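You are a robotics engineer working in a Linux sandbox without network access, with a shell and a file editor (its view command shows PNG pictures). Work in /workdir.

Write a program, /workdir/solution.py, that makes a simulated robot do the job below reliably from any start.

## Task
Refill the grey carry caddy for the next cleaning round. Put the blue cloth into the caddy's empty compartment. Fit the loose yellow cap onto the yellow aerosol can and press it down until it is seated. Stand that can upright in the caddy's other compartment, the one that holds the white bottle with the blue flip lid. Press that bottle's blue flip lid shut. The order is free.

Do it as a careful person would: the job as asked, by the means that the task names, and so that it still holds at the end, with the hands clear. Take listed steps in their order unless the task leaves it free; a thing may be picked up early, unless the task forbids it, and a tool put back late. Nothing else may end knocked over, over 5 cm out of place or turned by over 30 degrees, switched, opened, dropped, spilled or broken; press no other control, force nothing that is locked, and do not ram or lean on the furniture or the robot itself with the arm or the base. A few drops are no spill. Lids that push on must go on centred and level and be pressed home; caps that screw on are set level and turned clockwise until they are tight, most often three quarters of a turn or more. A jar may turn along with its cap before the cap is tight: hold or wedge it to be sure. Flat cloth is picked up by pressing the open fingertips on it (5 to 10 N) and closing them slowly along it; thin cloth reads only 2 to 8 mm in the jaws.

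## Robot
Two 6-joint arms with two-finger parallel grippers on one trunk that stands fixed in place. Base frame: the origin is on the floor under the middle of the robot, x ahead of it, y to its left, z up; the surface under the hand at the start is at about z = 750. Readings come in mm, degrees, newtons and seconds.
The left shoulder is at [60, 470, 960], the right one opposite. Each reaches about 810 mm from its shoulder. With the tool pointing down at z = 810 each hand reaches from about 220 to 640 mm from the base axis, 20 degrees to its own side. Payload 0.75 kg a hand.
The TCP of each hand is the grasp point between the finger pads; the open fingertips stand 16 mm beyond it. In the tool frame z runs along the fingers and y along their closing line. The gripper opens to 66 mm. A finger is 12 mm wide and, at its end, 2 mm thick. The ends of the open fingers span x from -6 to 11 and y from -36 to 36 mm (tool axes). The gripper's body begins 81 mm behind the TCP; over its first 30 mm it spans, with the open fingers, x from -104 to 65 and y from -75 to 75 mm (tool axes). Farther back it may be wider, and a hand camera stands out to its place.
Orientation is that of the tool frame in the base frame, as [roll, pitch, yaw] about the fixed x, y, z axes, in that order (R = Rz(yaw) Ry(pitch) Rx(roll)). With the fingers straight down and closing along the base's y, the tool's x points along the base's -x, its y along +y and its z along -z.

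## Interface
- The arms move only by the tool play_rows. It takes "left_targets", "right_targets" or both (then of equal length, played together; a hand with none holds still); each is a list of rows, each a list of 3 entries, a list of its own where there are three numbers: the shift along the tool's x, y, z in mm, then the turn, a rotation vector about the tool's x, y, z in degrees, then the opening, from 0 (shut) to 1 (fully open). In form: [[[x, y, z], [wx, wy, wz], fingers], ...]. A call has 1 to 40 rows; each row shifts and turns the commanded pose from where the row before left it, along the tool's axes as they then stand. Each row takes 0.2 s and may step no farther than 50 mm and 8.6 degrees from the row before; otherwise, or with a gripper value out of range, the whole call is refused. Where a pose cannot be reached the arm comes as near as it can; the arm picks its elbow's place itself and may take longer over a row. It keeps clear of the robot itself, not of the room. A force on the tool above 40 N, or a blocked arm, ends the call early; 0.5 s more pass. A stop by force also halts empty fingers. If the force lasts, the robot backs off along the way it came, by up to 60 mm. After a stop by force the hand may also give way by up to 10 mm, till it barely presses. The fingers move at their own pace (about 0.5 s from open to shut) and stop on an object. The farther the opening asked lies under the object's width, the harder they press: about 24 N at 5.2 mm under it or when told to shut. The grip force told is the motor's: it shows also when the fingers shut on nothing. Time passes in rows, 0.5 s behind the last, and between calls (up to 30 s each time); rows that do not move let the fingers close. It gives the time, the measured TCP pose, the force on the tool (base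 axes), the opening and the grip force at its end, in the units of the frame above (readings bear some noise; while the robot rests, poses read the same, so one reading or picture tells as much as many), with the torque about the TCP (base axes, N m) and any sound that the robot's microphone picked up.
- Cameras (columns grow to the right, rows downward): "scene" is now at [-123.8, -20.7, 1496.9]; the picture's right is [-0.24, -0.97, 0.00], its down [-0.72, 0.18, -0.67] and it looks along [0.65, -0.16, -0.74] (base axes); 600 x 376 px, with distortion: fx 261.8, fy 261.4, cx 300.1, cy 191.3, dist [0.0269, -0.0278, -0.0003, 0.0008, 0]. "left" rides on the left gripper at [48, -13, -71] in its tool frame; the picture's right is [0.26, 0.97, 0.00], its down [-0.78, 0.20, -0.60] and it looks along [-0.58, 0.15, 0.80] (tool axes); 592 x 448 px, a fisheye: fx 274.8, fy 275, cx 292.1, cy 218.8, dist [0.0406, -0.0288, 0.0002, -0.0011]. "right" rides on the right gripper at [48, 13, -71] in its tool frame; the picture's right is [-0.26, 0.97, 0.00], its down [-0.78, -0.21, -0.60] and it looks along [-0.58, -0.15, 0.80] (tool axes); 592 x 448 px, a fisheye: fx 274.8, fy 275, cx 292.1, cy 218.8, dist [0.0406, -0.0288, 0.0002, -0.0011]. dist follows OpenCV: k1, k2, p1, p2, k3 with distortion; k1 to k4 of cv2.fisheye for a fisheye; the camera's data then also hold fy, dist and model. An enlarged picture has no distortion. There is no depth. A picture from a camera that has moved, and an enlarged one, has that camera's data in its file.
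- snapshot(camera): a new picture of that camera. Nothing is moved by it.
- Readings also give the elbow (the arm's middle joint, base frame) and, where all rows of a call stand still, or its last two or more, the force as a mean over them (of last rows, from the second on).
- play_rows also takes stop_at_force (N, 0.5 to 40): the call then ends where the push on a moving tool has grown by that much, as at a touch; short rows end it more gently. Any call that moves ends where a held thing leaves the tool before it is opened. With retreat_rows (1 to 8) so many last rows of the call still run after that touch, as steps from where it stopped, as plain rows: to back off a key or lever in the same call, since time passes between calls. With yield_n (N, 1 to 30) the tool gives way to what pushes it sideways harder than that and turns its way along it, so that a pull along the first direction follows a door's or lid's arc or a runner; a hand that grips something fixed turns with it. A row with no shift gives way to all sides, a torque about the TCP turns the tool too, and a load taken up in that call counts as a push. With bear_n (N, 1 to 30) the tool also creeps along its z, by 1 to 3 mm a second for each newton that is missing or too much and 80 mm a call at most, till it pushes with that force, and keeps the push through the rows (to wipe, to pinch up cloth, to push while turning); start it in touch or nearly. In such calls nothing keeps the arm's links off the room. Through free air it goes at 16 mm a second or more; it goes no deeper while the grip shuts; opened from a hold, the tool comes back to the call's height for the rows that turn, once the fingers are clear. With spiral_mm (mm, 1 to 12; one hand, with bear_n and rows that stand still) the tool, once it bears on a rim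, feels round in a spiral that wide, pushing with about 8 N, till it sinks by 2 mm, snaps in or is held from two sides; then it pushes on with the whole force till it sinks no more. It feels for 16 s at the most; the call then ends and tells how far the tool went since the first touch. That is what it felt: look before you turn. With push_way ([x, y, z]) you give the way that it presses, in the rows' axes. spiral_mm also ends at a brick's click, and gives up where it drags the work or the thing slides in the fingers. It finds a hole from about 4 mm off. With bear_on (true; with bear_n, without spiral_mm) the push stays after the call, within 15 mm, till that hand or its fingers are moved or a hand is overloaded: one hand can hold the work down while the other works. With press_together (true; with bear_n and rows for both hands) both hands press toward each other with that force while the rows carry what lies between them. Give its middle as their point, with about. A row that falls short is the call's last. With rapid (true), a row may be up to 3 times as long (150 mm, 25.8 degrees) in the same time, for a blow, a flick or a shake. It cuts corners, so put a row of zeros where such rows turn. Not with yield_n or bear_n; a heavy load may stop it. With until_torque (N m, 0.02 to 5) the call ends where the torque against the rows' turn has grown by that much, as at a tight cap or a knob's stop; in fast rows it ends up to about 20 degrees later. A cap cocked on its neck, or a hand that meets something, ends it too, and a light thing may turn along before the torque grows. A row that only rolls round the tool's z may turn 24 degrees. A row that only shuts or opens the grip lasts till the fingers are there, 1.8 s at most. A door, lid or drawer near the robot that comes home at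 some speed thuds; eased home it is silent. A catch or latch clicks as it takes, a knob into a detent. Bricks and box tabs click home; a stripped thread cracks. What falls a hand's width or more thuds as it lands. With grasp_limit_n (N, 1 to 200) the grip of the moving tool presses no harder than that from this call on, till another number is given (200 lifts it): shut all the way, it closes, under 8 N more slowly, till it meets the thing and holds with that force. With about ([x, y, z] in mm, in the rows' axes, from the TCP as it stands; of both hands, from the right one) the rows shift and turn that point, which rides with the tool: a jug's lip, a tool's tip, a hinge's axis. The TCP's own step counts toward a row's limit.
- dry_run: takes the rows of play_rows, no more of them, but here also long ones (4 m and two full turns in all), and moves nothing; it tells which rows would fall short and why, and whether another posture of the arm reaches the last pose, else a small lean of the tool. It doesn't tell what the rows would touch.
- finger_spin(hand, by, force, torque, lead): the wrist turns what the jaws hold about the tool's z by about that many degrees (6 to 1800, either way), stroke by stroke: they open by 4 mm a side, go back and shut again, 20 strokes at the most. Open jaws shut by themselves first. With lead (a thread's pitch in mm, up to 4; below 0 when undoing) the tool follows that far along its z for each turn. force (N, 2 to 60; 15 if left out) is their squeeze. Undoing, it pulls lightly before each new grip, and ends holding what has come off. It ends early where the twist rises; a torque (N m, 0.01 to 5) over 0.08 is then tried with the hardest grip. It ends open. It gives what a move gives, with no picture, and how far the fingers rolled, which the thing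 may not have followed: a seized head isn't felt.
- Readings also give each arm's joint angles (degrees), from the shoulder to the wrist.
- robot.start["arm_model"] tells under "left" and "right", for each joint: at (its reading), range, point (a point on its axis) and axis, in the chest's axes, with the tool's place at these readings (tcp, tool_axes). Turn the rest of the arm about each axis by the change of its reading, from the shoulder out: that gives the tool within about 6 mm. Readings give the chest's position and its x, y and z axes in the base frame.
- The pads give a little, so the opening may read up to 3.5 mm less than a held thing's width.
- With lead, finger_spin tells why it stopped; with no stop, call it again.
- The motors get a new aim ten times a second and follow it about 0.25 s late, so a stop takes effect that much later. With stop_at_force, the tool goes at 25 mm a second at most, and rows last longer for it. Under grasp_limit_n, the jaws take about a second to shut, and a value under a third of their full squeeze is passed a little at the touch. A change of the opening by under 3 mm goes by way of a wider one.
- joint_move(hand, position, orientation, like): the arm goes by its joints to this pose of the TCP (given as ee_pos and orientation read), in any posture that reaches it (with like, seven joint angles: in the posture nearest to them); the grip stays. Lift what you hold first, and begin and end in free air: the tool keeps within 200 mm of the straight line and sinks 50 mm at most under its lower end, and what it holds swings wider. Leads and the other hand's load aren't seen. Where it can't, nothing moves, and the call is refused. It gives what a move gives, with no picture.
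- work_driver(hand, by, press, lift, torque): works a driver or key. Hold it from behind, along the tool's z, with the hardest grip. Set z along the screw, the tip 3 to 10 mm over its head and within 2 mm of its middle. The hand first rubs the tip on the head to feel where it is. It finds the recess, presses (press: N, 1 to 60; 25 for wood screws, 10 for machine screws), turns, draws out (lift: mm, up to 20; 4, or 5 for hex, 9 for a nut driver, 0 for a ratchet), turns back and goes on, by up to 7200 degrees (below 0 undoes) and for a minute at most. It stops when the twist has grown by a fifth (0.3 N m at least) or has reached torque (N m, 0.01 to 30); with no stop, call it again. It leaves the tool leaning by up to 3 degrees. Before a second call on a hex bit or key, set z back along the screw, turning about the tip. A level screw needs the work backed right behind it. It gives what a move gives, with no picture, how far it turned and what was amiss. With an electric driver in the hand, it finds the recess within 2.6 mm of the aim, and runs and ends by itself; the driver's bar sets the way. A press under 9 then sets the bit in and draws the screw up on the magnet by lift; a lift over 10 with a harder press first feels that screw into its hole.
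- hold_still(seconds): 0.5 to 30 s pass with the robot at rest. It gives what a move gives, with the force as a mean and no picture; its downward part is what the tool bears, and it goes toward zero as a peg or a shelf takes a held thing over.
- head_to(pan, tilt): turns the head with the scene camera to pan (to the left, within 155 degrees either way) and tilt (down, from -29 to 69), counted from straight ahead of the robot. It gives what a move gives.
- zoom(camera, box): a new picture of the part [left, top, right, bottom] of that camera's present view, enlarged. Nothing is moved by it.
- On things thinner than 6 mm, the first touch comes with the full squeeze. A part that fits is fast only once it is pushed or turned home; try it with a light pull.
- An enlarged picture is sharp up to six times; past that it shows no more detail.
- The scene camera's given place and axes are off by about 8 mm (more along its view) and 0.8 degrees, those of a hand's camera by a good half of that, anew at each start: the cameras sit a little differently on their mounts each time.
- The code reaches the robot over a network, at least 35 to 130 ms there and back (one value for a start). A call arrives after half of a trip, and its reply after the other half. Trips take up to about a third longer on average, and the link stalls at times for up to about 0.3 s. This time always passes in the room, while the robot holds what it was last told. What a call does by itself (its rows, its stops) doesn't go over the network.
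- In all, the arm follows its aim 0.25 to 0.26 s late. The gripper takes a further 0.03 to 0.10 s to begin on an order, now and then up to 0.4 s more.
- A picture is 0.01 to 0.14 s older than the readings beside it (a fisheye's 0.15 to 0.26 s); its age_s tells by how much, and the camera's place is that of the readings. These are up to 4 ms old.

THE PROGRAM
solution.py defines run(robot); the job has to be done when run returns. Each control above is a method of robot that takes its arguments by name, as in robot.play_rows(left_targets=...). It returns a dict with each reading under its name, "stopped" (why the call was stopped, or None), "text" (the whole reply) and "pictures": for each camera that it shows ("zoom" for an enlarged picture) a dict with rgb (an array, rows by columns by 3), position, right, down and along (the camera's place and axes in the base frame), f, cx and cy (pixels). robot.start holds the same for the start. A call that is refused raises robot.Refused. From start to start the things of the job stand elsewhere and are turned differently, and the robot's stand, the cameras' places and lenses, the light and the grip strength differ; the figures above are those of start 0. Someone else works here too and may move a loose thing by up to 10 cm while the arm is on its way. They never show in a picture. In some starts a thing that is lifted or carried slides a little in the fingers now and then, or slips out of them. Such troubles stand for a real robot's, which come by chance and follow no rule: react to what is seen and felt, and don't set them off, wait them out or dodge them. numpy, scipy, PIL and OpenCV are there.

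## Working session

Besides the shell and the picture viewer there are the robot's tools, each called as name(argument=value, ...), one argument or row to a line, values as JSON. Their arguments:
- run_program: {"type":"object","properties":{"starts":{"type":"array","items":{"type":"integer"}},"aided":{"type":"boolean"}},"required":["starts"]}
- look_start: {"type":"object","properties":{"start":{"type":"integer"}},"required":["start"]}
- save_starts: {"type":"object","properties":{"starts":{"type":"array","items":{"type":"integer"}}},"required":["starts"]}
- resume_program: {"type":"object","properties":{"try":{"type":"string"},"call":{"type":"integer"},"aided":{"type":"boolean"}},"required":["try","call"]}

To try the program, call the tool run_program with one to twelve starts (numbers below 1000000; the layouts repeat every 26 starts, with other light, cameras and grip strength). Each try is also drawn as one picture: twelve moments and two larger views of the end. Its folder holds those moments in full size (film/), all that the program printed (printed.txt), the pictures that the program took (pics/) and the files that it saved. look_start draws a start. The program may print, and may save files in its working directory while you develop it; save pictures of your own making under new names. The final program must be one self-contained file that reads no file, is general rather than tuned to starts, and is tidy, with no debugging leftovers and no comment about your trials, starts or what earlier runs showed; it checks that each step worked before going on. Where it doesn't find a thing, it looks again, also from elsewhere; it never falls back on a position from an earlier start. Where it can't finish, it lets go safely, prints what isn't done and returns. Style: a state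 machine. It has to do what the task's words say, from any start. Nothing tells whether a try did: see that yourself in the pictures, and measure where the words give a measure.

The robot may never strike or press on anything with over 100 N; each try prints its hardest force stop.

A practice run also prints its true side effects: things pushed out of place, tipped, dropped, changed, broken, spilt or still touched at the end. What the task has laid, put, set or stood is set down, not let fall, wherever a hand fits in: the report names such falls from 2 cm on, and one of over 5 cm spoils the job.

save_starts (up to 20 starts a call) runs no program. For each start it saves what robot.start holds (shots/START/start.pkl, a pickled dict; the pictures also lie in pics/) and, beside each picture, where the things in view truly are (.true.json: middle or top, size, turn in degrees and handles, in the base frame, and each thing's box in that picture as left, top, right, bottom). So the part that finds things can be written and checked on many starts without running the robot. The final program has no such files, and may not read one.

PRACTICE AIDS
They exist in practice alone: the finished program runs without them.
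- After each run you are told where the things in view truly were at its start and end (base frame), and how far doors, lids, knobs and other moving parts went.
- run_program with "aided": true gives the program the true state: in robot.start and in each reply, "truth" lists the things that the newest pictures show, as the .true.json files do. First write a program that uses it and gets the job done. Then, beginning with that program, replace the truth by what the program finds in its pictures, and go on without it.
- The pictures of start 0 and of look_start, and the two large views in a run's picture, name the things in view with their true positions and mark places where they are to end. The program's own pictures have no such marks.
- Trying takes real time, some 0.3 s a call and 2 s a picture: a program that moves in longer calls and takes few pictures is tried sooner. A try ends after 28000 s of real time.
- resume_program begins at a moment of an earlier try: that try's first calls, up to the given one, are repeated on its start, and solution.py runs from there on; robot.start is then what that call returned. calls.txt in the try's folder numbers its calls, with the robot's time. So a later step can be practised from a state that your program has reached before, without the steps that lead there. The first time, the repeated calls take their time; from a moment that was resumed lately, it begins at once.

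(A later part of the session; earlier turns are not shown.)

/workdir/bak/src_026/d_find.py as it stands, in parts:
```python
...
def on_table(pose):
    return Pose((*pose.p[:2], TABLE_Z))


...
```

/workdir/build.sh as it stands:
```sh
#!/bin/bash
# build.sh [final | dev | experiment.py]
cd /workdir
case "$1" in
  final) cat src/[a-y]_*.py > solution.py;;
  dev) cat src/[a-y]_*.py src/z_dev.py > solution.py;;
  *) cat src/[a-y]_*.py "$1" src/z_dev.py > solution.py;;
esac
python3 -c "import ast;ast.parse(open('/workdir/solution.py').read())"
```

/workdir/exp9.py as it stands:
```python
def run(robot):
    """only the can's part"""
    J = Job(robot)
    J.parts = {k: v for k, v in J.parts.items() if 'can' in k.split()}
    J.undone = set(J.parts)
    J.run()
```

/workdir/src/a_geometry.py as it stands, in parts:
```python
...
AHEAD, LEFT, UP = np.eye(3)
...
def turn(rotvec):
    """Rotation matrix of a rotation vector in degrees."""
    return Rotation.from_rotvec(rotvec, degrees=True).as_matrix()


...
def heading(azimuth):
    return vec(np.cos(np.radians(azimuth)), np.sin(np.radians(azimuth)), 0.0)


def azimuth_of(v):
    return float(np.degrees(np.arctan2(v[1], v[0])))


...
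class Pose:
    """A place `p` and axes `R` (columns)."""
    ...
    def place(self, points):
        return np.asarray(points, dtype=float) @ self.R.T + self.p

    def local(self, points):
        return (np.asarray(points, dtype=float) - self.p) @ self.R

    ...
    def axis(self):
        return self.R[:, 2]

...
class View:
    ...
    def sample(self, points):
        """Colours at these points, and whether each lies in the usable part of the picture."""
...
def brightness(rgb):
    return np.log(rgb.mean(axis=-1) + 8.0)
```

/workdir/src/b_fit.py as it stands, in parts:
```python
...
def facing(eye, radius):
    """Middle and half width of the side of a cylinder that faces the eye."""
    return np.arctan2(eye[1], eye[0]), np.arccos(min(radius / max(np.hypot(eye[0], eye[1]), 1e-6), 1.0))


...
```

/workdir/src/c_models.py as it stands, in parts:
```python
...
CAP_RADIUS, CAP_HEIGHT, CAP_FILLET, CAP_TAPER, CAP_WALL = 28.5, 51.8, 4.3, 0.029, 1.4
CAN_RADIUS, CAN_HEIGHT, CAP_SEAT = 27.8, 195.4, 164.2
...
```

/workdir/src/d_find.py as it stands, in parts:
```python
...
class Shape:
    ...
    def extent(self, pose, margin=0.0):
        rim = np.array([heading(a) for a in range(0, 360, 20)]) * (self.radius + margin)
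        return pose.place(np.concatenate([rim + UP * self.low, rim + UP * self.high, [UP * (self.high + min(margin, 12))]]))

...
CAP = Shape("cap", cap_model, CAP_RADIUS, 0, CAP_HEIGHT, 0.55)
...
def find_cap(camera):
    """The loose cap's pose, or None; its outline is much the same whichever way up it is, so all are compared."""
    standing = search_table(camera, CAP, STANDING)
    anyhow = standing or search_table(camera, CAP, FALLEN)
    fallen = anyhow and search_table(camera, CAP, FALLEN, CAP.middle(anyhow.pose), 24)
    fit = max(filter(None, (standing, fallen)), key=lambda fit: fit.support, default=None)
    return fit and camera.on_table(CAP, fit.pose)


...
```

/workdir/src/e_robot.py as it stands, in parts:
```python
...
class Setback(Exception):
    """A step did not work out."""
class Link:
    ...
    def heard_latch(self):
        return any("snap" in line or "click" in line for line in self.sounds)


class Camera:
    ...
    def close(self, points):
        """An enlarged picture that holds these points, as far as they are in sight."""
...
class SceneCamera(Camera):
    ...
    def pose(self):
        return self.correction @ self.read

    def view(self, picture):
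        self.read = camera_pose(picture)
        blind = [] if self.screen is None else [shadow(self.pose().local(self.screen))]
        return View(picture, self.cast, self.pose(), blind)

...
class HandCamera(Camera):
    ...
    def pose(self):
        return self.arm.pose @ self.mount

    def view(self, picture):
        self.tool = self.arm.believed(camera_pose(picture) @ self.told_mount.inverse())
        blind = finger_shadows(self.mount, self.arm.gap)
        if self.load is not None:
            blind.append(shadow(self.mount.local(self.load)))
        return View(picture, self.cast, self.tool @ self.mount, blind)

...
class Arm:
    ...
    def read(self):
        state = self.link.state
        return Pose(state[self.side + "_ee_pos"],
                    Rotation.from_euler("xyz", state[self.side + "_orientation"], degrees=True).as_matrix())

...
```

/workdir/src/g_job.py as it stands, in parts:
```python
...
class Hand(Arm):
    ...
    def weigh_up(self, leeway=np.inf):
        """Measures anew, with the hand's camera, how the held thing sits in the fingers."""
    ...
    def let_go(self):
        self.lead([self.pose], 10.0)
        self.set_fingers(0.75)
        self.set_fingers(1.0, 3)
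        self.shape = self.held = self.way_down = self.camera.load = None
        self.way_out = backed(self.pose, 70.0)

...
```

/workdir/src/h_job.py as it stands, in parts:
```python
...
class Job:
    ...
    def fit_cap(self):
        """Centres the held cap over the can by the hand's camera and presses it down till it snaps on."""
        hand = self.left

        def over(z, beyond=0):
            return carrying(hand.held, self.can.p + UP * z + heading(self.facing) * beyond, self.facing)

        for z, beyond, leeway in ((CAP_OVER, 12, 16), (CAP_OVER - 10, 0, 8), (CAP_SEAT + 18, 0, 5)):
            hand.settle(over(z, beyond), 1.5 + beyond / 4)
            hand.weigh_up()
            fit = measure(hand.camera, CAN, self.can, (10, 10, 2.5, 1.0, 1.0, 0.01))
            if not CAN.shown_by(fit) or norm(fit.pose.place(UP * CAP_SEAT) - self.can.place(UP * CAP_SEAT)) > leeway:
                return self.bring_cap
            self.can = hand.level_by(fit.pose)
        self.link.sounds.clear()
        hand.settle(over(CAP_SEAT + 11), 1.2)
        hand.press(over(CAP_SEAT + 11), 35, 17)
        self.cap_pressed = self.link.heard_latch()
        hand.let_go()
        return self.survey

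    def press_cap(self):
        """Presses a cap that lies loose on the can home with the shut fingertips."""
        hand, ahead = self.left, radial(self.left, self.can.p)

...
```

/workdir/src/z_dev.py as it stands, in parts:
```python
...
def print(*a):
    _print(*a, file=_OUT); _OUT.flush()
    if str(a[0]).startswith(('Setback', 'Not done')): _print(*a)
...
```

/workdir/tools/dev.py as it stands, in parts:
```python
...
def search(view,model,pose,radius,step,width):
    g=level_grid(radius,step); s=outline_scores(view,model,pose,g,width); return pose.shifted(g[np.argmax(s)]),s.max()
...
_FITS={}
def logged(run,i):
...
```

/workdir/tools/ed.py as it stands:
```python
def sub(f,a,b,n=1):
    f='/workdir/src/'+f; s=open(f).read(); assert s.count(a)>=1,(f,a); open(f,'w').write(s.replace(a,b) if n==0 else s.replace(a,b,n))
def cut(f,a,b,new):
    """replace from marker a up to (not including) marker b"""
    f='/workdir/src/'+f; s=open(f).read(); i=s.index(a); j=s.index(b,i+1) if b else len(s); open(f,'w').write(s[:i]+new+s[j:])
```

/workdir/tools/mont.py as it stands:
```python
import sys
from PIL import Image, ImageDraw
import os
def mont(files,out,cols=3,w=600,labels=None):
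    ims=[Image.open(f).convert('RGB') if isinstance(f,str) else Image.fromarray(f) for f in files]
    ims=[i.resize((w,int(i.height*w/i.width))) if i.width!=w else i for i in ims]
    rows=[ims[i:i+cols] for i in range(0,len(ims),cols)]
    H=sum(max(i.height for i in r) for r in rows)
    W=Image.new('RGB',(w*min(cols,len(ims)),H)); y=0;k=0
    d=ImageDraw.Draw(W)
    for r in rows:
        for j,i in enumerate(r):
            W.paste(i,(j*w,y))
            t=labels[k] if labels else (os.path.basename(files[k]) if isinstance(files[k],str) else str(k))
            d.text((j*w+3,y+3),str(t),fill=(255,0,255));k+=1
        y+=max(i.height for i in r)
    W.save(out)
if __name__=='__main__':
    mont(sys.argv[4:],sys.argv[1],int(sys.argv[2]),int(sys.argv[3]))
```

resume_program(
  try="023_start13",
  call=63,
  aided=true,
)

```text
start 13: the program ran to its end; ended at 717 s after 553 calls; force stops 1, the hardest at 40 N; side effects: polish/cap was dropped, not set down; picture: runs/031_start13/film.png
truly, at the start (base frame, mm): cleaning cloth middle [320.0, -452.0, 753.0], its own corners [[182.0, -332.0, 753.0], [199.0, -588.0, 753.0], [457.0, -572.0, 754.0], [440.0, -315.0, 755.0]], 100% lying open; caddy top [331.0, -90.0, 755.0], turned -90.0 degrees; furniture polish can middle [352.0, 148.0, 847.0], turned -29.0 degrees; cream cleaner flip lid middle [482.0, -201.0, 976.0], turned to 120.1 degrees (shut 0.0, open 150.0); cream cleaner middle [448.0, -200.0, 857.0], turned -90.0 degrees; carry caddy middle [390.0, -90.0, 856.0], turned -90.0 degrees; lid middle [370.0, 270.0, 776.0], turned -90.0 degrees
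truly, at the end (base frame, mm): cleaning cloth middle [320.0, -452.0, 753.0], its own corners [[182.0, -332.0, 753.0], [199.0, -588.0, 753.0], [457.0, -572.0, 754.0], [440.0, -315.0, 755.0]], 100% lying open; caddy top [331.0, -90.0, 755.0], turned -90.0 degrees; furniture polish can middle [352.0, 148.0, 847.0], turned -29.0 degrees; cream cleaner flip lid middle [482.0, -201.0, 976.0], turned to 120.2 degrees (shut 0.0, open 150.0); lid middle [353.0, 152.0, 971.0], turned -166.0 degrees
truly, parts that move: cream cleaner flip lid turns from 0 (shut) to 150 (open) degrees: 120.1 at the start, 120.1 to 120.2 on the way, 120.2 at the end
Setback in fit_cap: the left arm was stopped: stopped in row 2 (left hand): the force on the tool passed its limit at 40 N (the readings are from after the stop); the commanded pose is now the measured one.
Not done: the can does not stand capped in the caddy.
```

```bash
cd /workdir && grep -E "^==|chose|TRUE lid|Setback|!!|weigh" runs/030_start0/log.txt | cut -c1-150 | awk '!/TRUE/ || NR%4==0' | head -50; echo; grep -E "^==|chose|TRUE lid|Setback|!!|weigh|->" runs/031_start13/log.txt | cut -c1-150 | awk '!/TRUE/ || NR%3==0' | head -120
```

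```text
== survey 38s
== check_can 40s
== right_cap 40s
   chose [357.5   0.  -87.5   0.    0. ] merit 28.1
      weigh slide 2.1 0.90 0.90 0.88
         TRUE lid [299. 288. 783.] tilt 92
== survey 96s
== check_can 104s
== right_cap 104s
   chose [273.3  30.  150. ] merit 24.3
         TRUE lid [295. 287. 797.] tilt 90
      weigh slide 0.0 0.74 0.72 0.71
         TRUE lid [306. 283. 797.] tilt 5
         TRUE lid [310. 282. 789.] tilt 5
== survey 163s
== check_can 172s
== pick_cap 172s
   chose [-117.3    8. ] merit 55.5
      weigh slide 0.0 0.74 0.71 0.76
== bring_cap 200s
   chose [-46.4] merit 60.0
      weigh slide 0.0 0.90 0.92 0.92
== fit_cap 205s
      weigh slide 0.0 0.86 0.87 0.86
         TRUE lid [362. 166. 976.] tilt 3
      weigh slide 0.0 0.87 0.87 0.89
      weigh slide 0.0 0.90 0.95 0.92
   #148 231s l2 [363.8, 159.9, 953.2] [177   8 133] F [ 2 -3 15] g 55.9  !! ['heard: snap']
== survey 234s
== check_can 240s
== pick_can 240s
   chose [-80  56] merit 135.8
      weigh slide 0.3 0.65
== stand_can 266s
         TRUE lid [ 441.  146. 1100.] tilt 2
      weigh slide 0.0 0.63
      weigh slide 0.4 0.58
      weigh slide 0.0 0.61
         TRUE lid [461.  27. 952.] tilt 1
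== survey 291s
== check_can 299s

== survey 72s
== check_can 74s
   -> pick_cap {'caddy': array([387.7, -93.8, 750. ]), 'top': None, 'can': array([352.4, 144.7, 750. ]), 'cap': array([401.1, 232. , 750. ])} None
== pick_cap 74s
   chose [-64.9  16. ] merit 48.8
         TRUE lid [398. 234. 776.] tilt 180
      weigh slide 0.0 0.73 0.68 0.68
== bring_cap 100s
   chose [-48.] merit 60.0
      weigh slide 0.0 0.82 0.82 0.82
== fit_cap 102s
      weigh slide 0.0 0.77 0.76 0.76
      weigh slide 0.0 0.80 0.82 0.79
      weigh slide 0.0 0.81 0.84 0.82
         TRUE lid [350. 150. 976.] tilt 177
   #50 123s l3 [351.4, 151.1, 971.4] [179  25 131] F [-8  8 -4] g 54.8  !! ['stopped in row 2 (left hand): the force on the tool passed its limit at 4
Setback in fit_cap: the left arm was stopped: stopped in row 2 (left hand): the force on the tool passed its limit at 40 N (the readings are from afte
== recover 123s
      weigh slide 0.0 0.66 0.37 0.37
         TRUE lid [397. 229. 818.] tilt 169
         TRUE lid [399. 231. 804.] tilt 169
         TRUE lid [400. 230. 794.] tilt 169
         TRUE lid [400. 230. 783.] tilt 169
         TRUE lid [403. 229. 776.] tilt 180
== survey 159s
== check_can 167s
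   -> pick_cap {'caddy': array([387.8, -93.8, 750. ]), 'top': None, 'can': array([351.7, 144.7, 750. ]), 'cap': array([407.5, 226.1, 750. ])} None
== pick_cap 167s
   chose [-75.1  16. ] merit 47.8
         TRUE lid [ 404.  227. 1007.] tilt 179
      weigh slide 0.0 0.70 0.66 0.74
== bring_cap 194s
   chose [-48.1] merit 60.0
      weigh slide 0.0 0.81 0.82 0.79
== fit_cap 197s
      weigh slide 0.0 0.82 0.79 0.71
         TRUE lid [350. 150. 975.] tilt 176
      weigh slide 0.1 0.85 0.81 0.72
         TRUE lid [352. 149. 971.] tilt 176
      weigh slide 0.0 0.82 0.85 0.77
         TRUE lid [348. 158. 971.] tilt 178
         TRUE lid [350. 154. 985.] tilt 175
         TRUE lid [350. 155. 977.] tilt 175
         TRUE lid [351. 153. 971.] tilt 174
== survey 238s
== check_can 244s
   -> press_cap {'caddy': array([387.9, -93.8, 750. ]), 'top': None, 'can': array([352.5, 145.1, 750. ]), 'cap': None} None
== press_cap 260s
   chose [-48.   8.] merit 60.0
== survey 299s
== check_can 307s
   -> press_cap {'caddy': array([387.8, -93.8, 750. ]), 'top': None, 'can': array([355.1, 143.2, 750. ]), 'cap': None} None
== press_cap 327s
   chose [-47.9   8. ] merit 60.0
== survey 367s
== check_can 375s
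   -> press_cap {'caddy': array([387.7, -93.8, 750. ]), 'top': None, 'can': array([351.6, 147.3, 750. ]), 'cap': None} None
== press_cap 391s
   chose [-47.9   8. ] merit 60.0
== survey 430s
== check_can 438s
   -> press_cap {'caddy': array([387.9, -93.8, 750. ]), 'top': None, 'can': array([341.8, 160.3, 750. ]), 'cap': None} None
== press_cap 456s
   chose [-47.7   8. ] merit 60.0
== survey 499s
== check_can 507s
   -> press_cap {'caddy': array([387.9, -93.8, 750. ]), 'top': None, 'can': array([356.2, 142.5, 750. ]), 'cap': None} None
== press_cap 523s
   chose [-47.9   8. ] merit 59.2
== survey 562s
== check_can 571s
   -> press_cap {'caddy': array([387.9, -93.8, 750. ]), 'top': None, 'can': array([341.7, 160.4, 750. ]), 'cap': None} None
== press_cap 586s
   chose [-47.7   8. ] merit 60.0
== survey 624s
== check_can 632s
   -> press_cap {'caddy': array([387.9, -93.8, 750. ]), 'top': None, 'can': array([341.9, 159.5, 750. ]), 'cap': None} None
== press_cap 647s
   chose [-47.8   8. ] merit 60.0
== survey 687s
== check_can 696s
   -> press_cap {'caddy': array([387.9, -93.8, 750. ]), 'top': None, 'can': array([359.9, 137.7, 750. ]), 'cap': None} None
```

View /workdir/runs/031_start13/film.png

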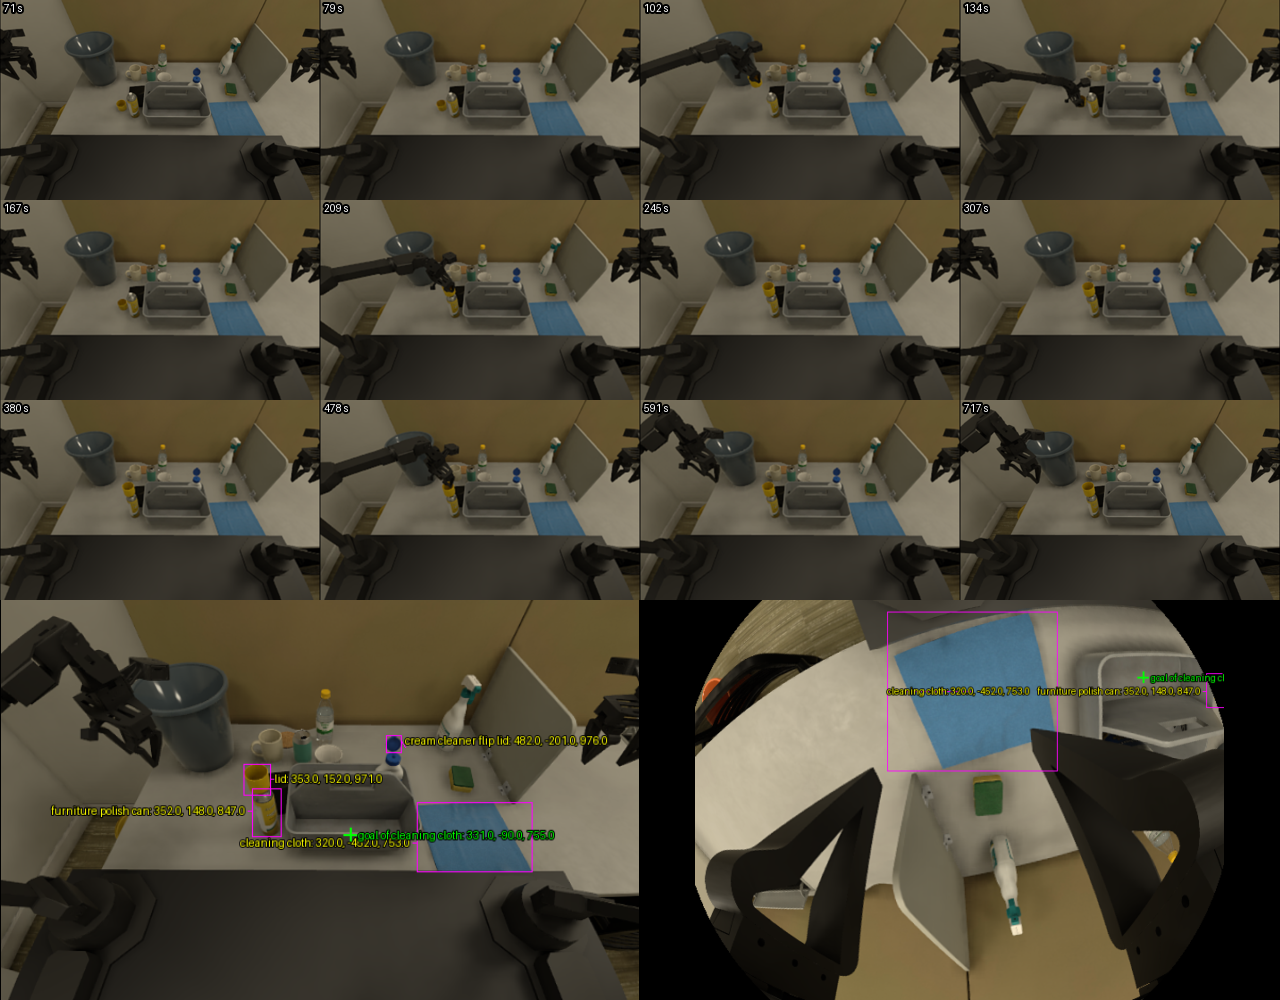

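```bash
cd /workdir && grep -E "fit[0-9]+ " runs/031_start13/log.txt | head -26 | cut -c1-150; cat tools/fits.py; python3 tools/fits.py 031_start13 7 9 12 14 16 17
```

```text
      fit0 wide caddy [392.6 -86.5 750.7] tilt [ 0.1  0.  -0.4] sup 0.72 vis 1.00 moved [0. 0. 0.]
      fit1 close caddy [389.4 -86.1 754.6] tilt [ 0.6 -0.3 -0.1] sup 0.80 vis 1.00 moved [-3.2  0.4  4. ]
      fit2 wide capped_can [352.1 145.1 750.1] tilt [ 0.1  0.  -0. ] sup 0.37 vis 1.00 moved [0. 0. 0.]
      fit3 close capped_can [352.8 145.1 749.5] tilt [ 0.3 -0.7 -0.3] sup 0.40 vis 1.00 moved [ 0.7 -0.1 -0.6]
      fit4 wide can [352.2 145.2 749.5] tilt [ 0.2 -0.   0. ] sup 0.68 vis 1.00 moved [0. 0. 0.]
      fit5 close can [353.3 145.  748.7] tilt [ 0.2 -0.5 -0.4] sup 0.57 vis 1.00 moved [ 1.2 -0.2 -0.8]
      fit6 close can [327.6 138.  748.4] tilt [-0.2 -0.2  0.1] sup 0.18 vis 1.00 moved [-0.3  1.3 -0.3]
      fit7 wide cap [400.1 231.2 748.6] tilt [-0.  -0.1  0. ] sup 0.73 vis 0.75 moved [0. 0. 0.]
      fit8 close cap [401.2 231.9 747.1] tilt [-0.1 -0.2 -0. ] sup 0.67 vis 0.88 moved [ 1.1  0.8 -1.5]
      fit9 wide cap [397.  230.3 800.9] tilt [179.9  -0.2  -0.8] sup 0.71 vis 0.93 moved [0. 0. 0.]
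      fit10 close cap [397.4 230.5 800.4] tilt [-179.9    0.7    1.1] sup 0.63 vis 0.93 moved [ 0.4  0.2 -0.5]
      fit11 close cap [417.4 239.8 776.9] tilt [ 113.3   25.5 -113.2] sup 0.43 vis 0.86 moved [-0.3 -0.1 -0.3]
      fit12 close cap [374.8 218.7 776.6] tilt [-20.9  88.2  21. ] sup 0.38 vis 0.85 moved [ 1.4 -0.  -1.1]
      fit13 calib fingers [ 1.5 -0.3 -2.7] tilt [ 0. -0.  0.] sup 0.84 vis 0.95 moved [ 0.5 -0.3 -0.7]
      fit14 wide cap [394.1 236.6 748. ] tilt [  0.7  -2.9 152.7] sup 0.87 vis 1.00 moved [0. 0. 0.]
      fit15 close cap [392.9 237.2 750.3] tilt [  1.2   0.2 152.9] sup 0.82 vis 1.00 moved [-1.3  0.6  2.3]
      fit16 wide cap [399.6 233.2 752.9] tilt [ -1.6   0.4 152.8] sup 0.87 vis 1.00 moved [0. 0. 0.]
      fit17 close cap [398.2 235.2 752.9] tilt [ -2.    1.  152.8] sup 0.89 vis 1.00 moved [-1.4  2.  -0. ]
      fit18 wide cap [395.6 234.  750.6] tilt [ -0.1  -0.  152.8] sup 0.88 vis 1.00 moved [0. 0. 0.]
      fit19 close cap [395.8 234.1 750.8] tilt [ -0.1  -0.  152.8] sup 0.83 vis 1.00 moved [0.2 0.1 0.2]
      fit20 close cap [397.4 232.  750.3] tilt [  0.    0.  152.8] sup 0.78 vis 0.92 moved [ 1.7 -2.2 -0.5]
      fit21 close cap [396.8 230.1 982. ] tilt [  3.5  -0.7 152.7] sup 0.73 vis 0.78 moved [-0.8  0.5  0.2]
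      fit22 close cap [381.3 214.1 982.4] tilt [  3.8  -1.4 169.9] sup 0.82 vis 0.78 moved [-0.7 -0.   0.2]
      fit23 wide can [349.8 158.  741.9] tilt [   0.5    2.  -163.7] sup 0.78 vis 0.93 moved [0. 0. 0.]
      fit24 close can [350.7 157.8 743.4] tilt [   0.8    1.4 -163.8] sup 0.74 vis 0.94 moved [ 0.9 -0.1  1.5]
      fit25 close cap [355.5 146.9 959.6] tilt [ -0.6  -5.2 170.2] sup 0.77 vis 0.77 moved [0.2 0.  0.2]
import sys,pickle,glob,cv2,numpy as np
sys.path.insert(0,'/workdir/tools')
from mont import mont
d=sorted(glob.glob('/workdir/runs/%s*'%sys.argv[1]))[-1]; L=pickle.load(open(d+'/fits.pkl','rb')); ims=[];lab=[]
for i in map(int,sys.argv[2:]):
    f=L[i]
    for v in f['views'][-1:]:
        im=np.ascontiguousarray(np.clip(v['view']['rgb']*1.3,0,255).astype(np.uint8))
        for (u,w),ok,k in zip(v['uv'],v['ok'],v['seen']):
            if abs(u)<5000 and abs(w)<5000: cv2.circle(im,(int(u*16),int(w*16)),26,(0,255,0) if ok and k else (255,0,0) if k else (0,100,255),-1,cv2.LINE_AA,4)
        ims.append(im); lab.append('%d %s %.2f'%(i,f['name'],f['support']))
mont(ims,'/workdir/view/a.png',4,400,lab)
```

View /workdir/view/a.png

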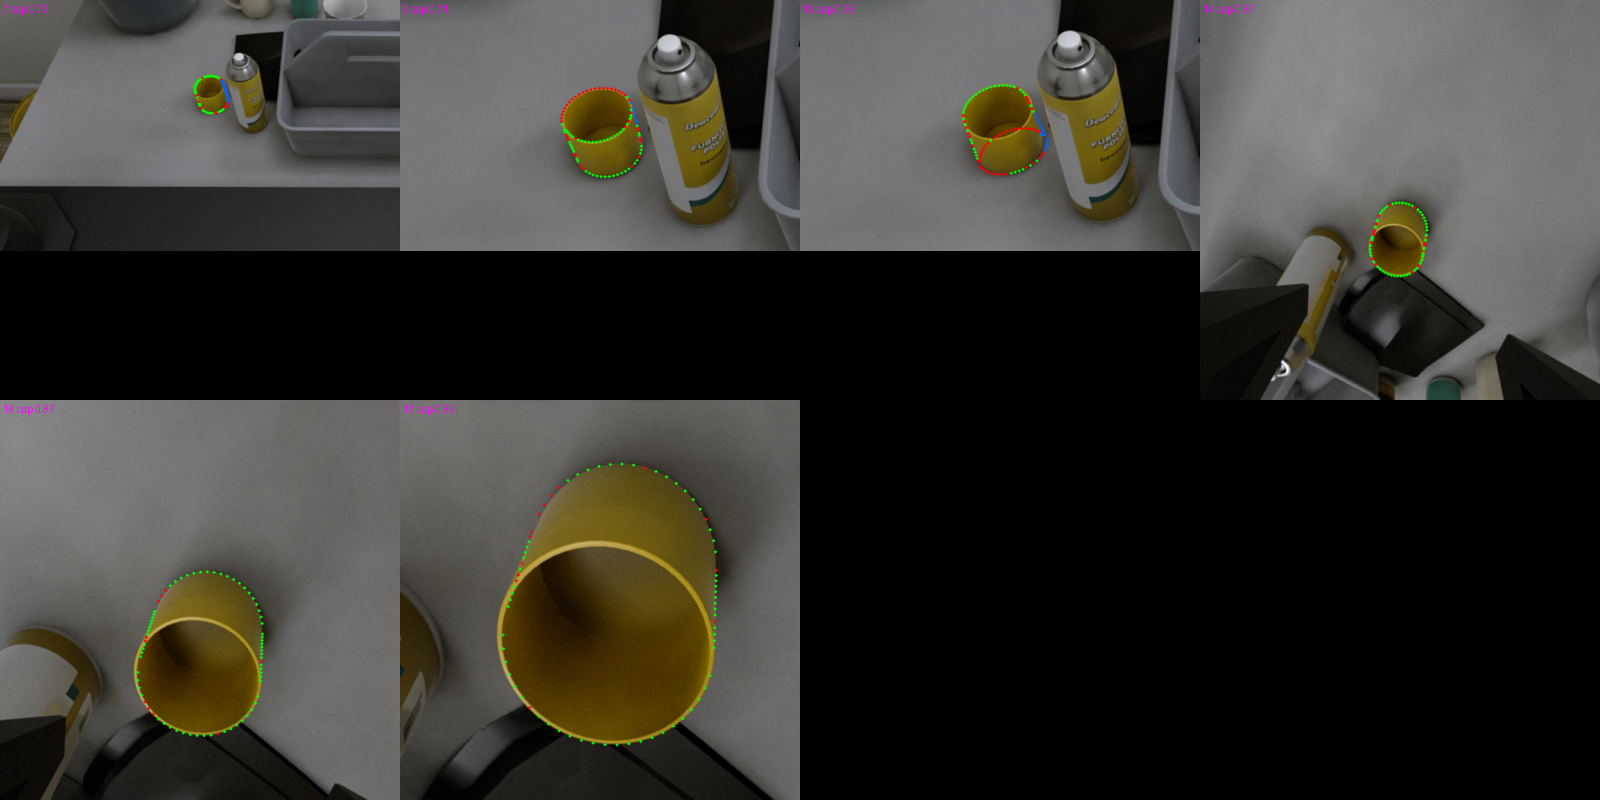

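```bash
cd /workdir && cat > tools/t23.py <<'EOF'
exec(open('/workdir/tools/dev.py').read())
import os,re
def hollow(view, pose):
    middle, half = facing(pose.local(view.pose.p), CAP_RADIUS)
    ways = np.array([heading(np.degrees(middle) + a) for a in range(-60, 61, 5)])
    radii = np.arange(8.0, 36.0, 0.5)
    rgb, seen = view.sample(pose.place(ways[:, None] * radii[:, None] + UP * CAP_HEIGHT))
    b = brightness(rgb)
    rim = b[:, (radii > 23) & (radii < 31)].max(1); inside = b[:, (radii > 12) & (radii < 20)].mean(1); out = b[:, radii > 32].mean(1)
    return np.percentile(rim - inside, 25), np.median(rim - inside), np.median(out - inside)
for pat in sys.argv[1:]:
  for d in sorted(glob.glob('/workdir/runs/%s*'%pat)):
    run=os.path.basename(d); st='';out=[]
    for l in open(d+'/log.txt'):
        if l.startswith('=='): st=l.split()[1]
        m=re.search(r'fit(\d+) close cap .* sup ([\d.]+)',l)
        if m and st in('check_can','pick_cap') and float(m[2])>.55:
            vs,g,f=logged(run,int(m[1]))
            if f.axis[2]>.9 and len(out)<5: out.append('%5.2f %5.2f %5.2f'%hollow(vs[0],f))
    print(run[:3],run[9:],' | '.join(out)); _FITS.clear()
EOF
python3 tools/t23.py 031 030 028 026 022
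```

```text
031 13  0.80  0.88  0.58 |  0.86  0.99  0.53 |  0.74  0.85  0.48 |  1.28  1.40  1.06 |  1.08  1.19  0.81
030 0  0.02  0.18 -0.28 | -0.32 -0.28 -0.66 | -0.23 -0.12 -0.53 | -0.33 -0.11 -0.15 | -0.08 -0.02 -0.17
028 49  0.01  0.12 -0.29 | -0.03  0.08 -0.34 | -0.05 -0.00 -0.30 | -0.00  0.06 -0.10 |  0.20  0.23  0.16
028 55  0.02  0.12 -0.26 | -0.05  0.05 -0.35 | -0.08 -0.06 -0.33 | -0.06 -0.02 -0.21 | -0.00  0.13 -0.05
028 58 -0.01  0.10 -0.26 |  0.04  0.12 -0.34 |  0.02  0.11 -0.24 |  0.07  0.16 -0.06 |  0.01  0.09 -0.06
028 61  0.02  0.14 -0.28 | -0.08 -0.04 -0.42 | -0.10 -0.07 -0.35 | -0.06 -0.02 -0.24 | -0.04  0.12 -0.13
026 57 -0.02  0.09 -0.27 | -0.14 -0.10 -0.62 | -0.28 -0.21 -0.61 | -0.24 -0.23 -0.43 | -0.09  0.02 -0.23
026 58 -0.01  0.09 -0.26 |  0.01  0.09 -0.34 |  0.02  0.12 -0.25 |  0.08  0.17 -0.06 |  0.01  0.10 -0.05
026 59  0.02  0.11 -0.26 | -0.10 -0.01 -0.57 | -0.12 -0.11 -0.60 | -0.13 -0.11 -0.44 | -0.16 -0.03 -0.38
026 60  0.03  0.14 -0.26 | -0.05  0.07 -0.36 | -0.08 -0.05 -0.31 | -0.03  0.06 -0.08 |  0.11  0.17  0.12
026 61  0.03  0.13 -0.28 | -0.09 -0.06 -0.41 | -0.09 -0.07 -0.35 | -0.04 -0.02 -0.23 | -0.06  0.07 -0.13
026 62  0.03  0.14 -0.27 | -0.17 -0.15 -0.52 | -0.07 -0.05 -0.25 | -0.01  0.07 -0.02 | -0.06  0.00 -0.17
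026 63  0.02  0.11 -0.28 | -0.06  0.06 -0.36 | -0.06 -0.04 -0.30 | -0.04 -0.00 -0.13 |  0.09  0.15  0.09
026 64  0.04  0.10 -0.23 |  0.07  0.15 -0.54 | -0.00  0.05 -0.48 |  0.00  0.12 -0.31 | -0.22 -0.05 -0.69
026 65  0.01  0.10 -0.30 | -0.09 -0.08 -0.46 | -0.10 -0.07 -0.32 | -0.06 -0.01 -0.21 | -0.02  0.08 -0.10
026 66  0.01  0.14 -0.20 | -0.33 -0.28 -0.67 | -0.19 -0.17 -0.39 | -0.15 -0.08 -0.03 | -0.06 -0.01 -0.12
026 67  0.02  0.10 -0.26 | -0.05  0.06 -0.37 | -0.07 -0.04 -0.35 | -0.06  0.00 -0.20 |  0.13  0.23  0.13
026 68  0.03  0.12 -0.30 | -0.10 -0.03 -0.55 | -0.22 -0.16 -0.49 | -0.32 -0.24 -0.27 | -0.25 -0.18 -0.28
022 43  0.02  0.11 -0.28 |  0.01  0.08 -0.13 | -0.03 -0.03 -0.39 |  0.02  0.11 -0.28 | -0.02 -0.02 -0.31
022 45  0.03  0.12 -0.27 |  0.09  0.14 -0.14 |  0.08  0.13 -0.14 |  0.12  0.17 -0.07 |  0.06  0.12 -0.06
022 46  0.02  0.13 -0.27 | -0.13 -0.05 -0.31 | -0.08 -0.06 -0.33 | -0.06 -0.03 -0.18 |  0.03  0.14  0.04
022 48  0.04  0.12 -0.24 | -0.07 -0.04 -0.32 | -0.05 -0.01 -0.26 |  0.03  0.09 -0.10 |  0.16  0.23  0.18
022 49  0.02  0.12 -0.29 | -0.06 -0.05 -0.27 | -0.04  0.00 -0.27 | -0.01  0.07 -0.12 |  0.19  0.21  0.15
022 50  0.02  0.11 -0.28 | -0.15 -0.06 -0.33 | -0.07 -0.06 -0.33 | -0.09 -0.02 -0.20 |  0.04  0.17 -0.05
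022 51  0.03  0.13 -0.27 | -0.00  0.06 -0.14 |  0.02  0.07 -0.16 |  0.00  0.03 -0.16 |  0.06  0.14 -0.15
022 52  0.01  0.11 -0.27 | -0.11 -0.09 -0.37 | -0.10 -0.09 -0.32 | -0.03  0.02 -0.15 | -0.08  0.02  0.01
022 53  0.02  0.11 -0.28 | -0.06 -0.05 -0.29 | -0.06 -0.04 -0.24 | -0.08 -0.04 -0.27 | -0.06 -0.01 -0.19
022 54  0.01  0.11 -0.29 | -0.05 -0.01 -0.28 | -0.07 -0.06 -0.30 | -0.05 -0.01 -0.17 |  0.11  0.16  0.04
022 55  0.02  0.11 -0.27 | -0.08 -0.05 -0.29 | -0.07 -0.05 -0.31 | -0.05  0.01 -0.21 |  0.02  0.17 -0.05
022 56  0.03  0.11 -0.27 | -0.21 -0.19 -0.51 | -0.11 -0.10 -0.19 | -0.18 -0.13 -0.51 |  0.02  0.11 -0.27
```

```bash
cd /workdir && python3 - <<'EOF'
import sys; sys.path.insert(0,'tools')
from ed import sub,cut
sub('d_find.py','''    return fit and camera.on_table(CAP, fit.pose)
''','''    if fit is None:
        return None
    upturned = fit.pose.axis[2] < 0
    if abs(fit.pose.axis[2]) > 0.7 and is_hollow(camera, fit.pose, 0 if upturned else CAP_HEIGHT) != upturned:
        return camera.on_table(CAP, fit.pose @ Pose(UP * CAP_HEIGHT, turn(AHEAD * 180)))
    return camera.on_table(CAP, fit.pose)


def is_hollow(camera, cap, z):
    """Whether the cap's end at this height of its model is the open one: dark within a light rim."""
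    view = camera.close(CAP.extent(cap, 14))
    ways = np.array([heading(azimuth_of(cap.local(view.pose.p)) + a) for a in range(-60, 61, 5)])[:, None]
    rim, inside = (brightness(view.sample(cap.place(ways * np.arange(low, low + 8, 0.5)[:, None] + UP * z))[0])
                   for low in (23, 12))
    return np.median(rim.max(axis=1) - inside.mean(axis=1)) > 0.5
''')
sub('h_job.py','''        self.cap_pressed = self.link.heard_latch()
        hand.let_go()
''','''        self.cap_pressed = self.link.heard_latch()
        if not self.cap_pressed:
            hand.weigh_up()
            if hand.pose.p[2] > over(CAP_SEAT + 14).p[2]:
                raise Setback("the cap did not go onto the can")
        hand.let_go()
''')
EOF
./build.sh exp9.py
```

```text
(no output)
```

resume_program(
  try="023_start13",
  call=63,
  aided=true,
)

```text
start 13: the program ran to its end; ended at 384 s after 271 calls; force stops 0; side effects: polish/cap was dropped, not set down; picture: runs/032_start13/film.png
truly, at the start (base frame, mm): cleaning cloth middle [320.0, -452.0, 753.0], its own corners [[182.0, -332.0, 753.0], [199.0, -588.0, 753.0], [457.0, -572.0, 754.0], [440.0, -315.0, 755.0]], 100% lying open; caddy top [331.0, -90.0, 755.0], turned -90.0 degrees; furniture polish can middle [352.0, 148.0, 847.0], turned -29.0 degrees; cream cleaner flip lid middle [482.0, -201.0, 976.0], turned to 120.1 degrees (shut 0.0, open 150.0); cream cleaner middle [448.0, -200.0, 857.0], turned -90.0 degrees; carry caddy middle [390.0, -90.0, 856.0], turned -90.0 degrees; lid middle [370.0, 270.0, 776.0], turned -90.0 degrees
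truly, at the end (base frame, mm): cleaning cloth middle [320.0, -452.0, 753.0], its own corners [[182.0, -332.0, 753.0], [199.0, -588.0, 753.0], [457.0, -572.0, 754.0], [440.0, -315.0, 755.0]], 100% lying open; caddy top [331.0, -90.0, 755.0], turned -90.0 degrees; furniture polish can middle [352.0, 148.0, 847.0], turned -29.0 degrees; cream cleaner flip lid middle [482.0, -201.0, 976.0], turned to 120.1 degrees (shut 0.0, open 150.0); lid middle [352.0, 148.0, 940.0], turned 59.0 degrees
truly, parts that move: cream cleaner flip lid turns from 0 (shut) to 150 (open) degrees: 120.1 at the start, 120.1 to 120.1 on the way, 120.1 at the end
Setback in right_cap: there is no room to turn the cap upright.
Setback in right_cap: there is no room to turn the cap upright.
Setback in right_cap: there is no room to turn the cap upright.
Setback in right_cap: there is no room to turn the cap upright.
Setback in right_cap: there is no room to turn the cap upright.
Not done: the can does not stand capped in the caddy.
```

```bash
cd /workdir && grep -E "^==|chose|TRUE lid|Setback|!!|weigh|->" runs/032_start13/log.txt | cut -c1-170 | awk '!/TRUE/ || NR%3==0' | head -120; grep -E "fit[0-9]+ " runs/032_start13/log.txt | head -40 | cut -c1-150
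```

```text
== survey 72s
== check_can 74s
   -> right_cap {'caddy': array([387.7, -93.8, 750. ]), 'top': None, 'can': array([352.4, 144.7, 750. ]), 'cap': array([401. , 231.9, 801.8])} None
== right_cap 74s
Setback in right_cap: there is no room to turn the cap upright.
== recover 74s
== survey 74s
== check_can 74s
   -> right_cap {'caddy': array([387.8, -93.8, 750. ]), 'top': None, 'can': array([352.2, 144.7, 750. ]), 'cap': array([397.3, 230.6, 801.8])} None
== right_cap 74s
Setback in right_cap: there is no room to turn the cap upright.
== recover 74s
== survey 74s
== check_can 74s
   -> right_cap {'caddy': array([387.9, -93.8, 750. ]), 'top': None, 'can': array([352. , 144.7, 750. ]), 'cap': array([401. , 231.9, 801.8])} None
== right_cap 74s
Setback in right_cap: there is no room to turn the cap upright.
== recover 74s
== survey 74s
== check_can 74s
   -> right_cap {'caddy': array([387.8, -93.8, 750. ]), 'top': None, 'can': array([352.3, 144.7, 750. ]), 'cap': array([400.8, 231.8, 801.8])} None
== right_cap 74s
Setback in right_cap: there is no room to turn the cap upright.
== recover 74s
== survey 74s
== check_can 74s
   -> right_cap {'caddy': array([387.8, -93.8, 750. ]), 'top': None, 'can': array([352.5, 144.8, 750. ]), 'cap': array([397.3, 230.6, 801.8])} None
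== right_cap 74s
Setback in right_cap: there is no room to turn the cap upright.
== recover 74s
== survey 74s
== check_can 74s
   -> right_cap {'caddy': array([387.8, -93.8, 750. ]), 'top': None, 'can': array([352.4, 144.8, 750. ]), 'cap': array([399.4, 231.5, 801.8])} None
== right_cap 74s
   chose [  9.8   0.   80.2  -9.4 168.5] merit 28.1
         TRUE lid [398. 234. 776.] tilt 180
         TRUE lid [390. 401. 797.] tilt 176
      weigh slide 0.0 0.93 0.93 0.93
         TRUE lid [389. 401. 788.] tilt 176
         TRUE lid [389. 400. 778.] tilt 177
== survey 189s
== check_can 197s
   -> right_cap {'caddy': array([387.9, -93.8, 750. ]), 'top': None, 'can': array([352. , 144.7, 750. ]), 'cap': array([394.3, 400.7, 801.8])} None
== right_cap 197s
   chose [ 79.3 -45.    0. ] merit 30.4
         TRUE lid [385. 394. 794.] tilt 92
      weigh slide 1.6 0.79 0.82 0.80
         TRUE lid [386. 392. 789.] tilt 89
         TRUE lid [385. 393. 779.] tilt 89
== survey 250s
== check_can 259s
   -> right_cap {'caddy': array([387.8, -93.8, 750. ]), 'top': None, 'can': array([352. , 144.6, 750. ]), 'cap': array([386.3, 363. , 778.5])} None
== right_cap 259s
   chose [ 78.8 -45.    0. ] merit 40.0
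         TRUE lid [389. 389. 794.] tilt 90
      weigh slide 0.0 0.94 0.94 0.27
         TRUE lid [381. 391. 788.] tilt 2
         TRUE lid [385. 388. 779.] tilt 4
== survey 311s
== check_can 320s
   -> pick_cap {'caddy': array([387.8, -93.8, 750. ]), 'top': None, 'can': array([351.9, 144.6, 750. ]), 'cap': array([386.4, 385.9, 750. ])} None
== pick_cap 320s
   chose [-14.5   8. ] merit 60.0
      weigh slide 0.9 0.90 0.90 0.89
== bring_cap 345s
   chose [-48.1] merit 60.0
      weigh slide 1.0 0.95 0.92 0.94
== fit_cap 349s
      weigh slide 0.5 0.91 0.92 0.91
      weigh slide 0.3 0.89 0.89 0.89
      weigh slide 0.4 0.92 0.94 0.91
         TRUE lid [352. 148. 947.] tilt 2
         TRUE lid [355. 146. 940.] tilt 1
   #258 374s l2 [358.4, 146.9, 953.7] [178   8 132] F [ 6 -7 17] g 55.2  !! ['heard: snap']
== survey 378s
== check_can 383s
   -> pick_can {'caddy': array([387.9, -93.8, 750. ]), 'top': None, 'can': array([351.3, 144.2, 750. ]), 'cap': array([386.4, 385.9, 750. ])} None
      fit0 wide caddy [392.6 -86.5 750.7] tilt [ 0.1  0.  -0.4] sup 0.72 vis 1.00 moved [0. 0. 0.]
      fit1 close caddy [389.4 -86.1 754.6] tilt [ 0.6 -0.3 -0.1] sup 0.80 vis 1.00 moved [-3.2  0.4  4. ]
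      fit2 wide capped_can [352.1 145.1 750.1] tilt [ 0.1  0.  -0. ] sup 0.37 vis 1.00 moved [0. 0. 0.]
      fit3 close capped_can [352.8 145.1 749.5] tilt [ 0.3 -0.7 -0.3] sup 0.40 vis 1.00 moved [ 0.7 -0.1 -0.6]
      fit4 wide can [352.2 145.2 749.5] tilt [ 0.2 -0.   0. ] sup 0.68 vis 1.00 moved [0. 0. 0.]
      fit5 close can [353.3 145.  748.7] tilt [ 0.2 -0.5 -0.4] sup 0.57 vis 1.00 moved [ 1.2 -0.2 -0.8]
      fit6 close can [327.6 138.  748.4] tilt [-0.2 -0.2  0.1] sup 0.18 vis 1.00 moved [-0.3  1.3 -0.3]
      fit7 wide cap [400.1 231.2 748.6] tilt [-0.  -0.1  0. ] sup 0.73 vis 0.75 moved [0. 0. 0.]
      fit8 close cap [401.1 231.9 747.4] tilt [-0.1 -0.2 -0. ] sup 0.67 vis 0.88 moved [ 1.   0.7 -1.2]
      fit9 wide cap [397.  230.3 801. ] tilt [179.9  -0.3  -0.8] sup 0.72 vis 0.93 moved [0. 0. 0.]
      fit10 close cap [397.4 230.5 800.4] tilt [-179.9    0.7    1.1] sup 0.64 vis 0.93 moved [ 0.4  0.3 -0.6]
      fit11 close cap [415.9 239.2 778.7] tilt [ 113.1   25.6 -113.2] sup 0.45 vis 0.85 moved [ 0.2 -0.1 -0.1]
      fit12 close cap [375.  218.7 776.5] tilt [-21.1  88.2  21.1] sup 0.36 vis 0.85 moved [ 1.2  0.3 -1.1]
      fit13 close caddy [387.8 -93.8 750. ] tilt [ 0. -0. -0.] sup 0.78 vis 1.00 moved [ 0.1 -0.   0. ]
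      fit14 wide capped_can [352.1 145.1 750. ] tilt [ 0.1 -0.  -0. ] sup 0.35 vis 1.00 moved [0. 0. 0.]
      fit15 close capped_can [352.8 145.  749.5] tilt [ 0.3 -0.7 -0.3] sup 0.39 vis 1.00 moved [ 0.6 -0.1 -0.5]
      fit16 wide can [352.2 145.3 749.5] tilt [ 0.2 -0.   0. ] sup 0.70 vis 1.00 moved [0. 0. 0.]
      fit17 close can [353.1 145.  748.9] tilt [ 0.2 -0.5 -0.4] sup 0.61 vis 1.00 moved [ 0.9 -0.2 -0.6]
      fit18 wide cap [399.1 230.9 749.1] tilt [-0.1 -0.1 -0. ] sup 0.65 vis 0.75 moved [0. 0. 0.]
      fit19 close cap [401.1 232.  747.6] tilt [-0.1 -0.2 -0. ] sup 0.62 vis 0.90 moved [ 2.   1.1 -1.5]
      fit20 wide cap [397.3 230.4 800.5] tilt [179.9  -0.4  -0.9] sup 0.70 vis 0.96 moved [0. 0. 0.]
      fit21 close cap [397.6 230.6 800.1] tilt [180.   -0.6  -1.2] sup 0.64 vis 0.96 moved [ 0.3  0.2 -0.4]
      fit22 close cap [416.3 239.4 778.3] tilt [ 113.1   25.6 -113.1] sup 0.50 vis 0.88 moved [-1.6 -0.6 -0.3]
      fit23 close cap [374.  217.9 777.6] tilt [-21.7  88.   21.8] sup 0.33 vis 0.86 moved [-3.6  4.   0.4]
      fit24 close caddy [387.9 -93.8 750. ] tilt [ 0. -0. -0.] sup 0.77 vis 1.00 moved [0. 0. 0.]
      fit25 wide capped_can [352.1 145.1 750.1] tilt [ 0.2 -0.  -0. ] sup 0.43 vis 1.00 moved [0. 0. 0.]
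      fit26 close capped_can [353.  145.2 749.2] tilt [ 0.3 -0.7 -0.5] sup 0.41 vis 1.00 moved [ 1.   0.1 -0.9]
      fit27 wide can [352.1 145.2 749.7] tilt [ 0.2 -0.   0. ] sup 0.67 vis 1.00 moved [0. 0. 0.]
      fit28 close can [352.9 145.  749. ] tilt [ 0.2 -0.5 -0.4] sup 0.62 vis 1.00 moved [ 0.8 -0.2 -0.7]
      fit29 wide cap [399.7 231.2 748.8] tilt [-0.  -0.1 -0. ] sup 0.67 vis 0.75 moved [0. 0. 0.]
      fit30 close cap [401.1 231.9 747.5] tilt [-0.1 -0.2 -0. ] sup 0.72 vis 0.88 moved [ 1.4  0.7 -1.3]
      fit31 wide cap [397.2 230.3 800.6] tilt [179.9  -0.2  -0.9] sup 0.68 vis 0.92 moved [0. 0. 0.]
      fit32 close cap [397.6 230.6 800.2] tilt [180.   -0.6  -1.2] sup 0.68 vis 0.93 moved [ 0.4  0.2 -0.4]
      fit33 close caddy [387.8 -93.8 750. ] tilt [ 0. -0. -0.] sup 0.77 vis 1.00 moved [-0.  0.  0.]
      fit34 wide capped_can [352.1 145.1 750. ] tilt [ 0.1 -0.  -0. ] sup 0.36 vis 1.00 moved [0. 0. 0.]
      fit35 close capped_can [352.6 145.  749.5] tilt [ 0.3 -0.7 -0.3] sup 0.40 vis 1.00 moved [ 0.6 -0.1 -0.6]
      fit36 wide can [352.1 145.2 749.5] tilt [ 0.2 -0.  -0. ] sup 0.68 vis 1.00 moved [0. 0. 0.]
      fit37 close can [353.1 145.  748.8] tilt [ 0.2 -0.5 -0.4] sup 0.60 vis 1.00 moved [ 1.  -0.2 -0.7]
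      fit38 wide cap [399.  230.8 749.3] tilt [-0.1 -0.1 -0. ] sup 0.64 vis 0.75 moved [0. 0. 0.]
      fit39 close cap [400.9 231.7 748. ] tilt [-0.1 -0.2 -0. ] sup 0.66 vis 0.89 moved [ 1.9  0.9 -1.2]
```

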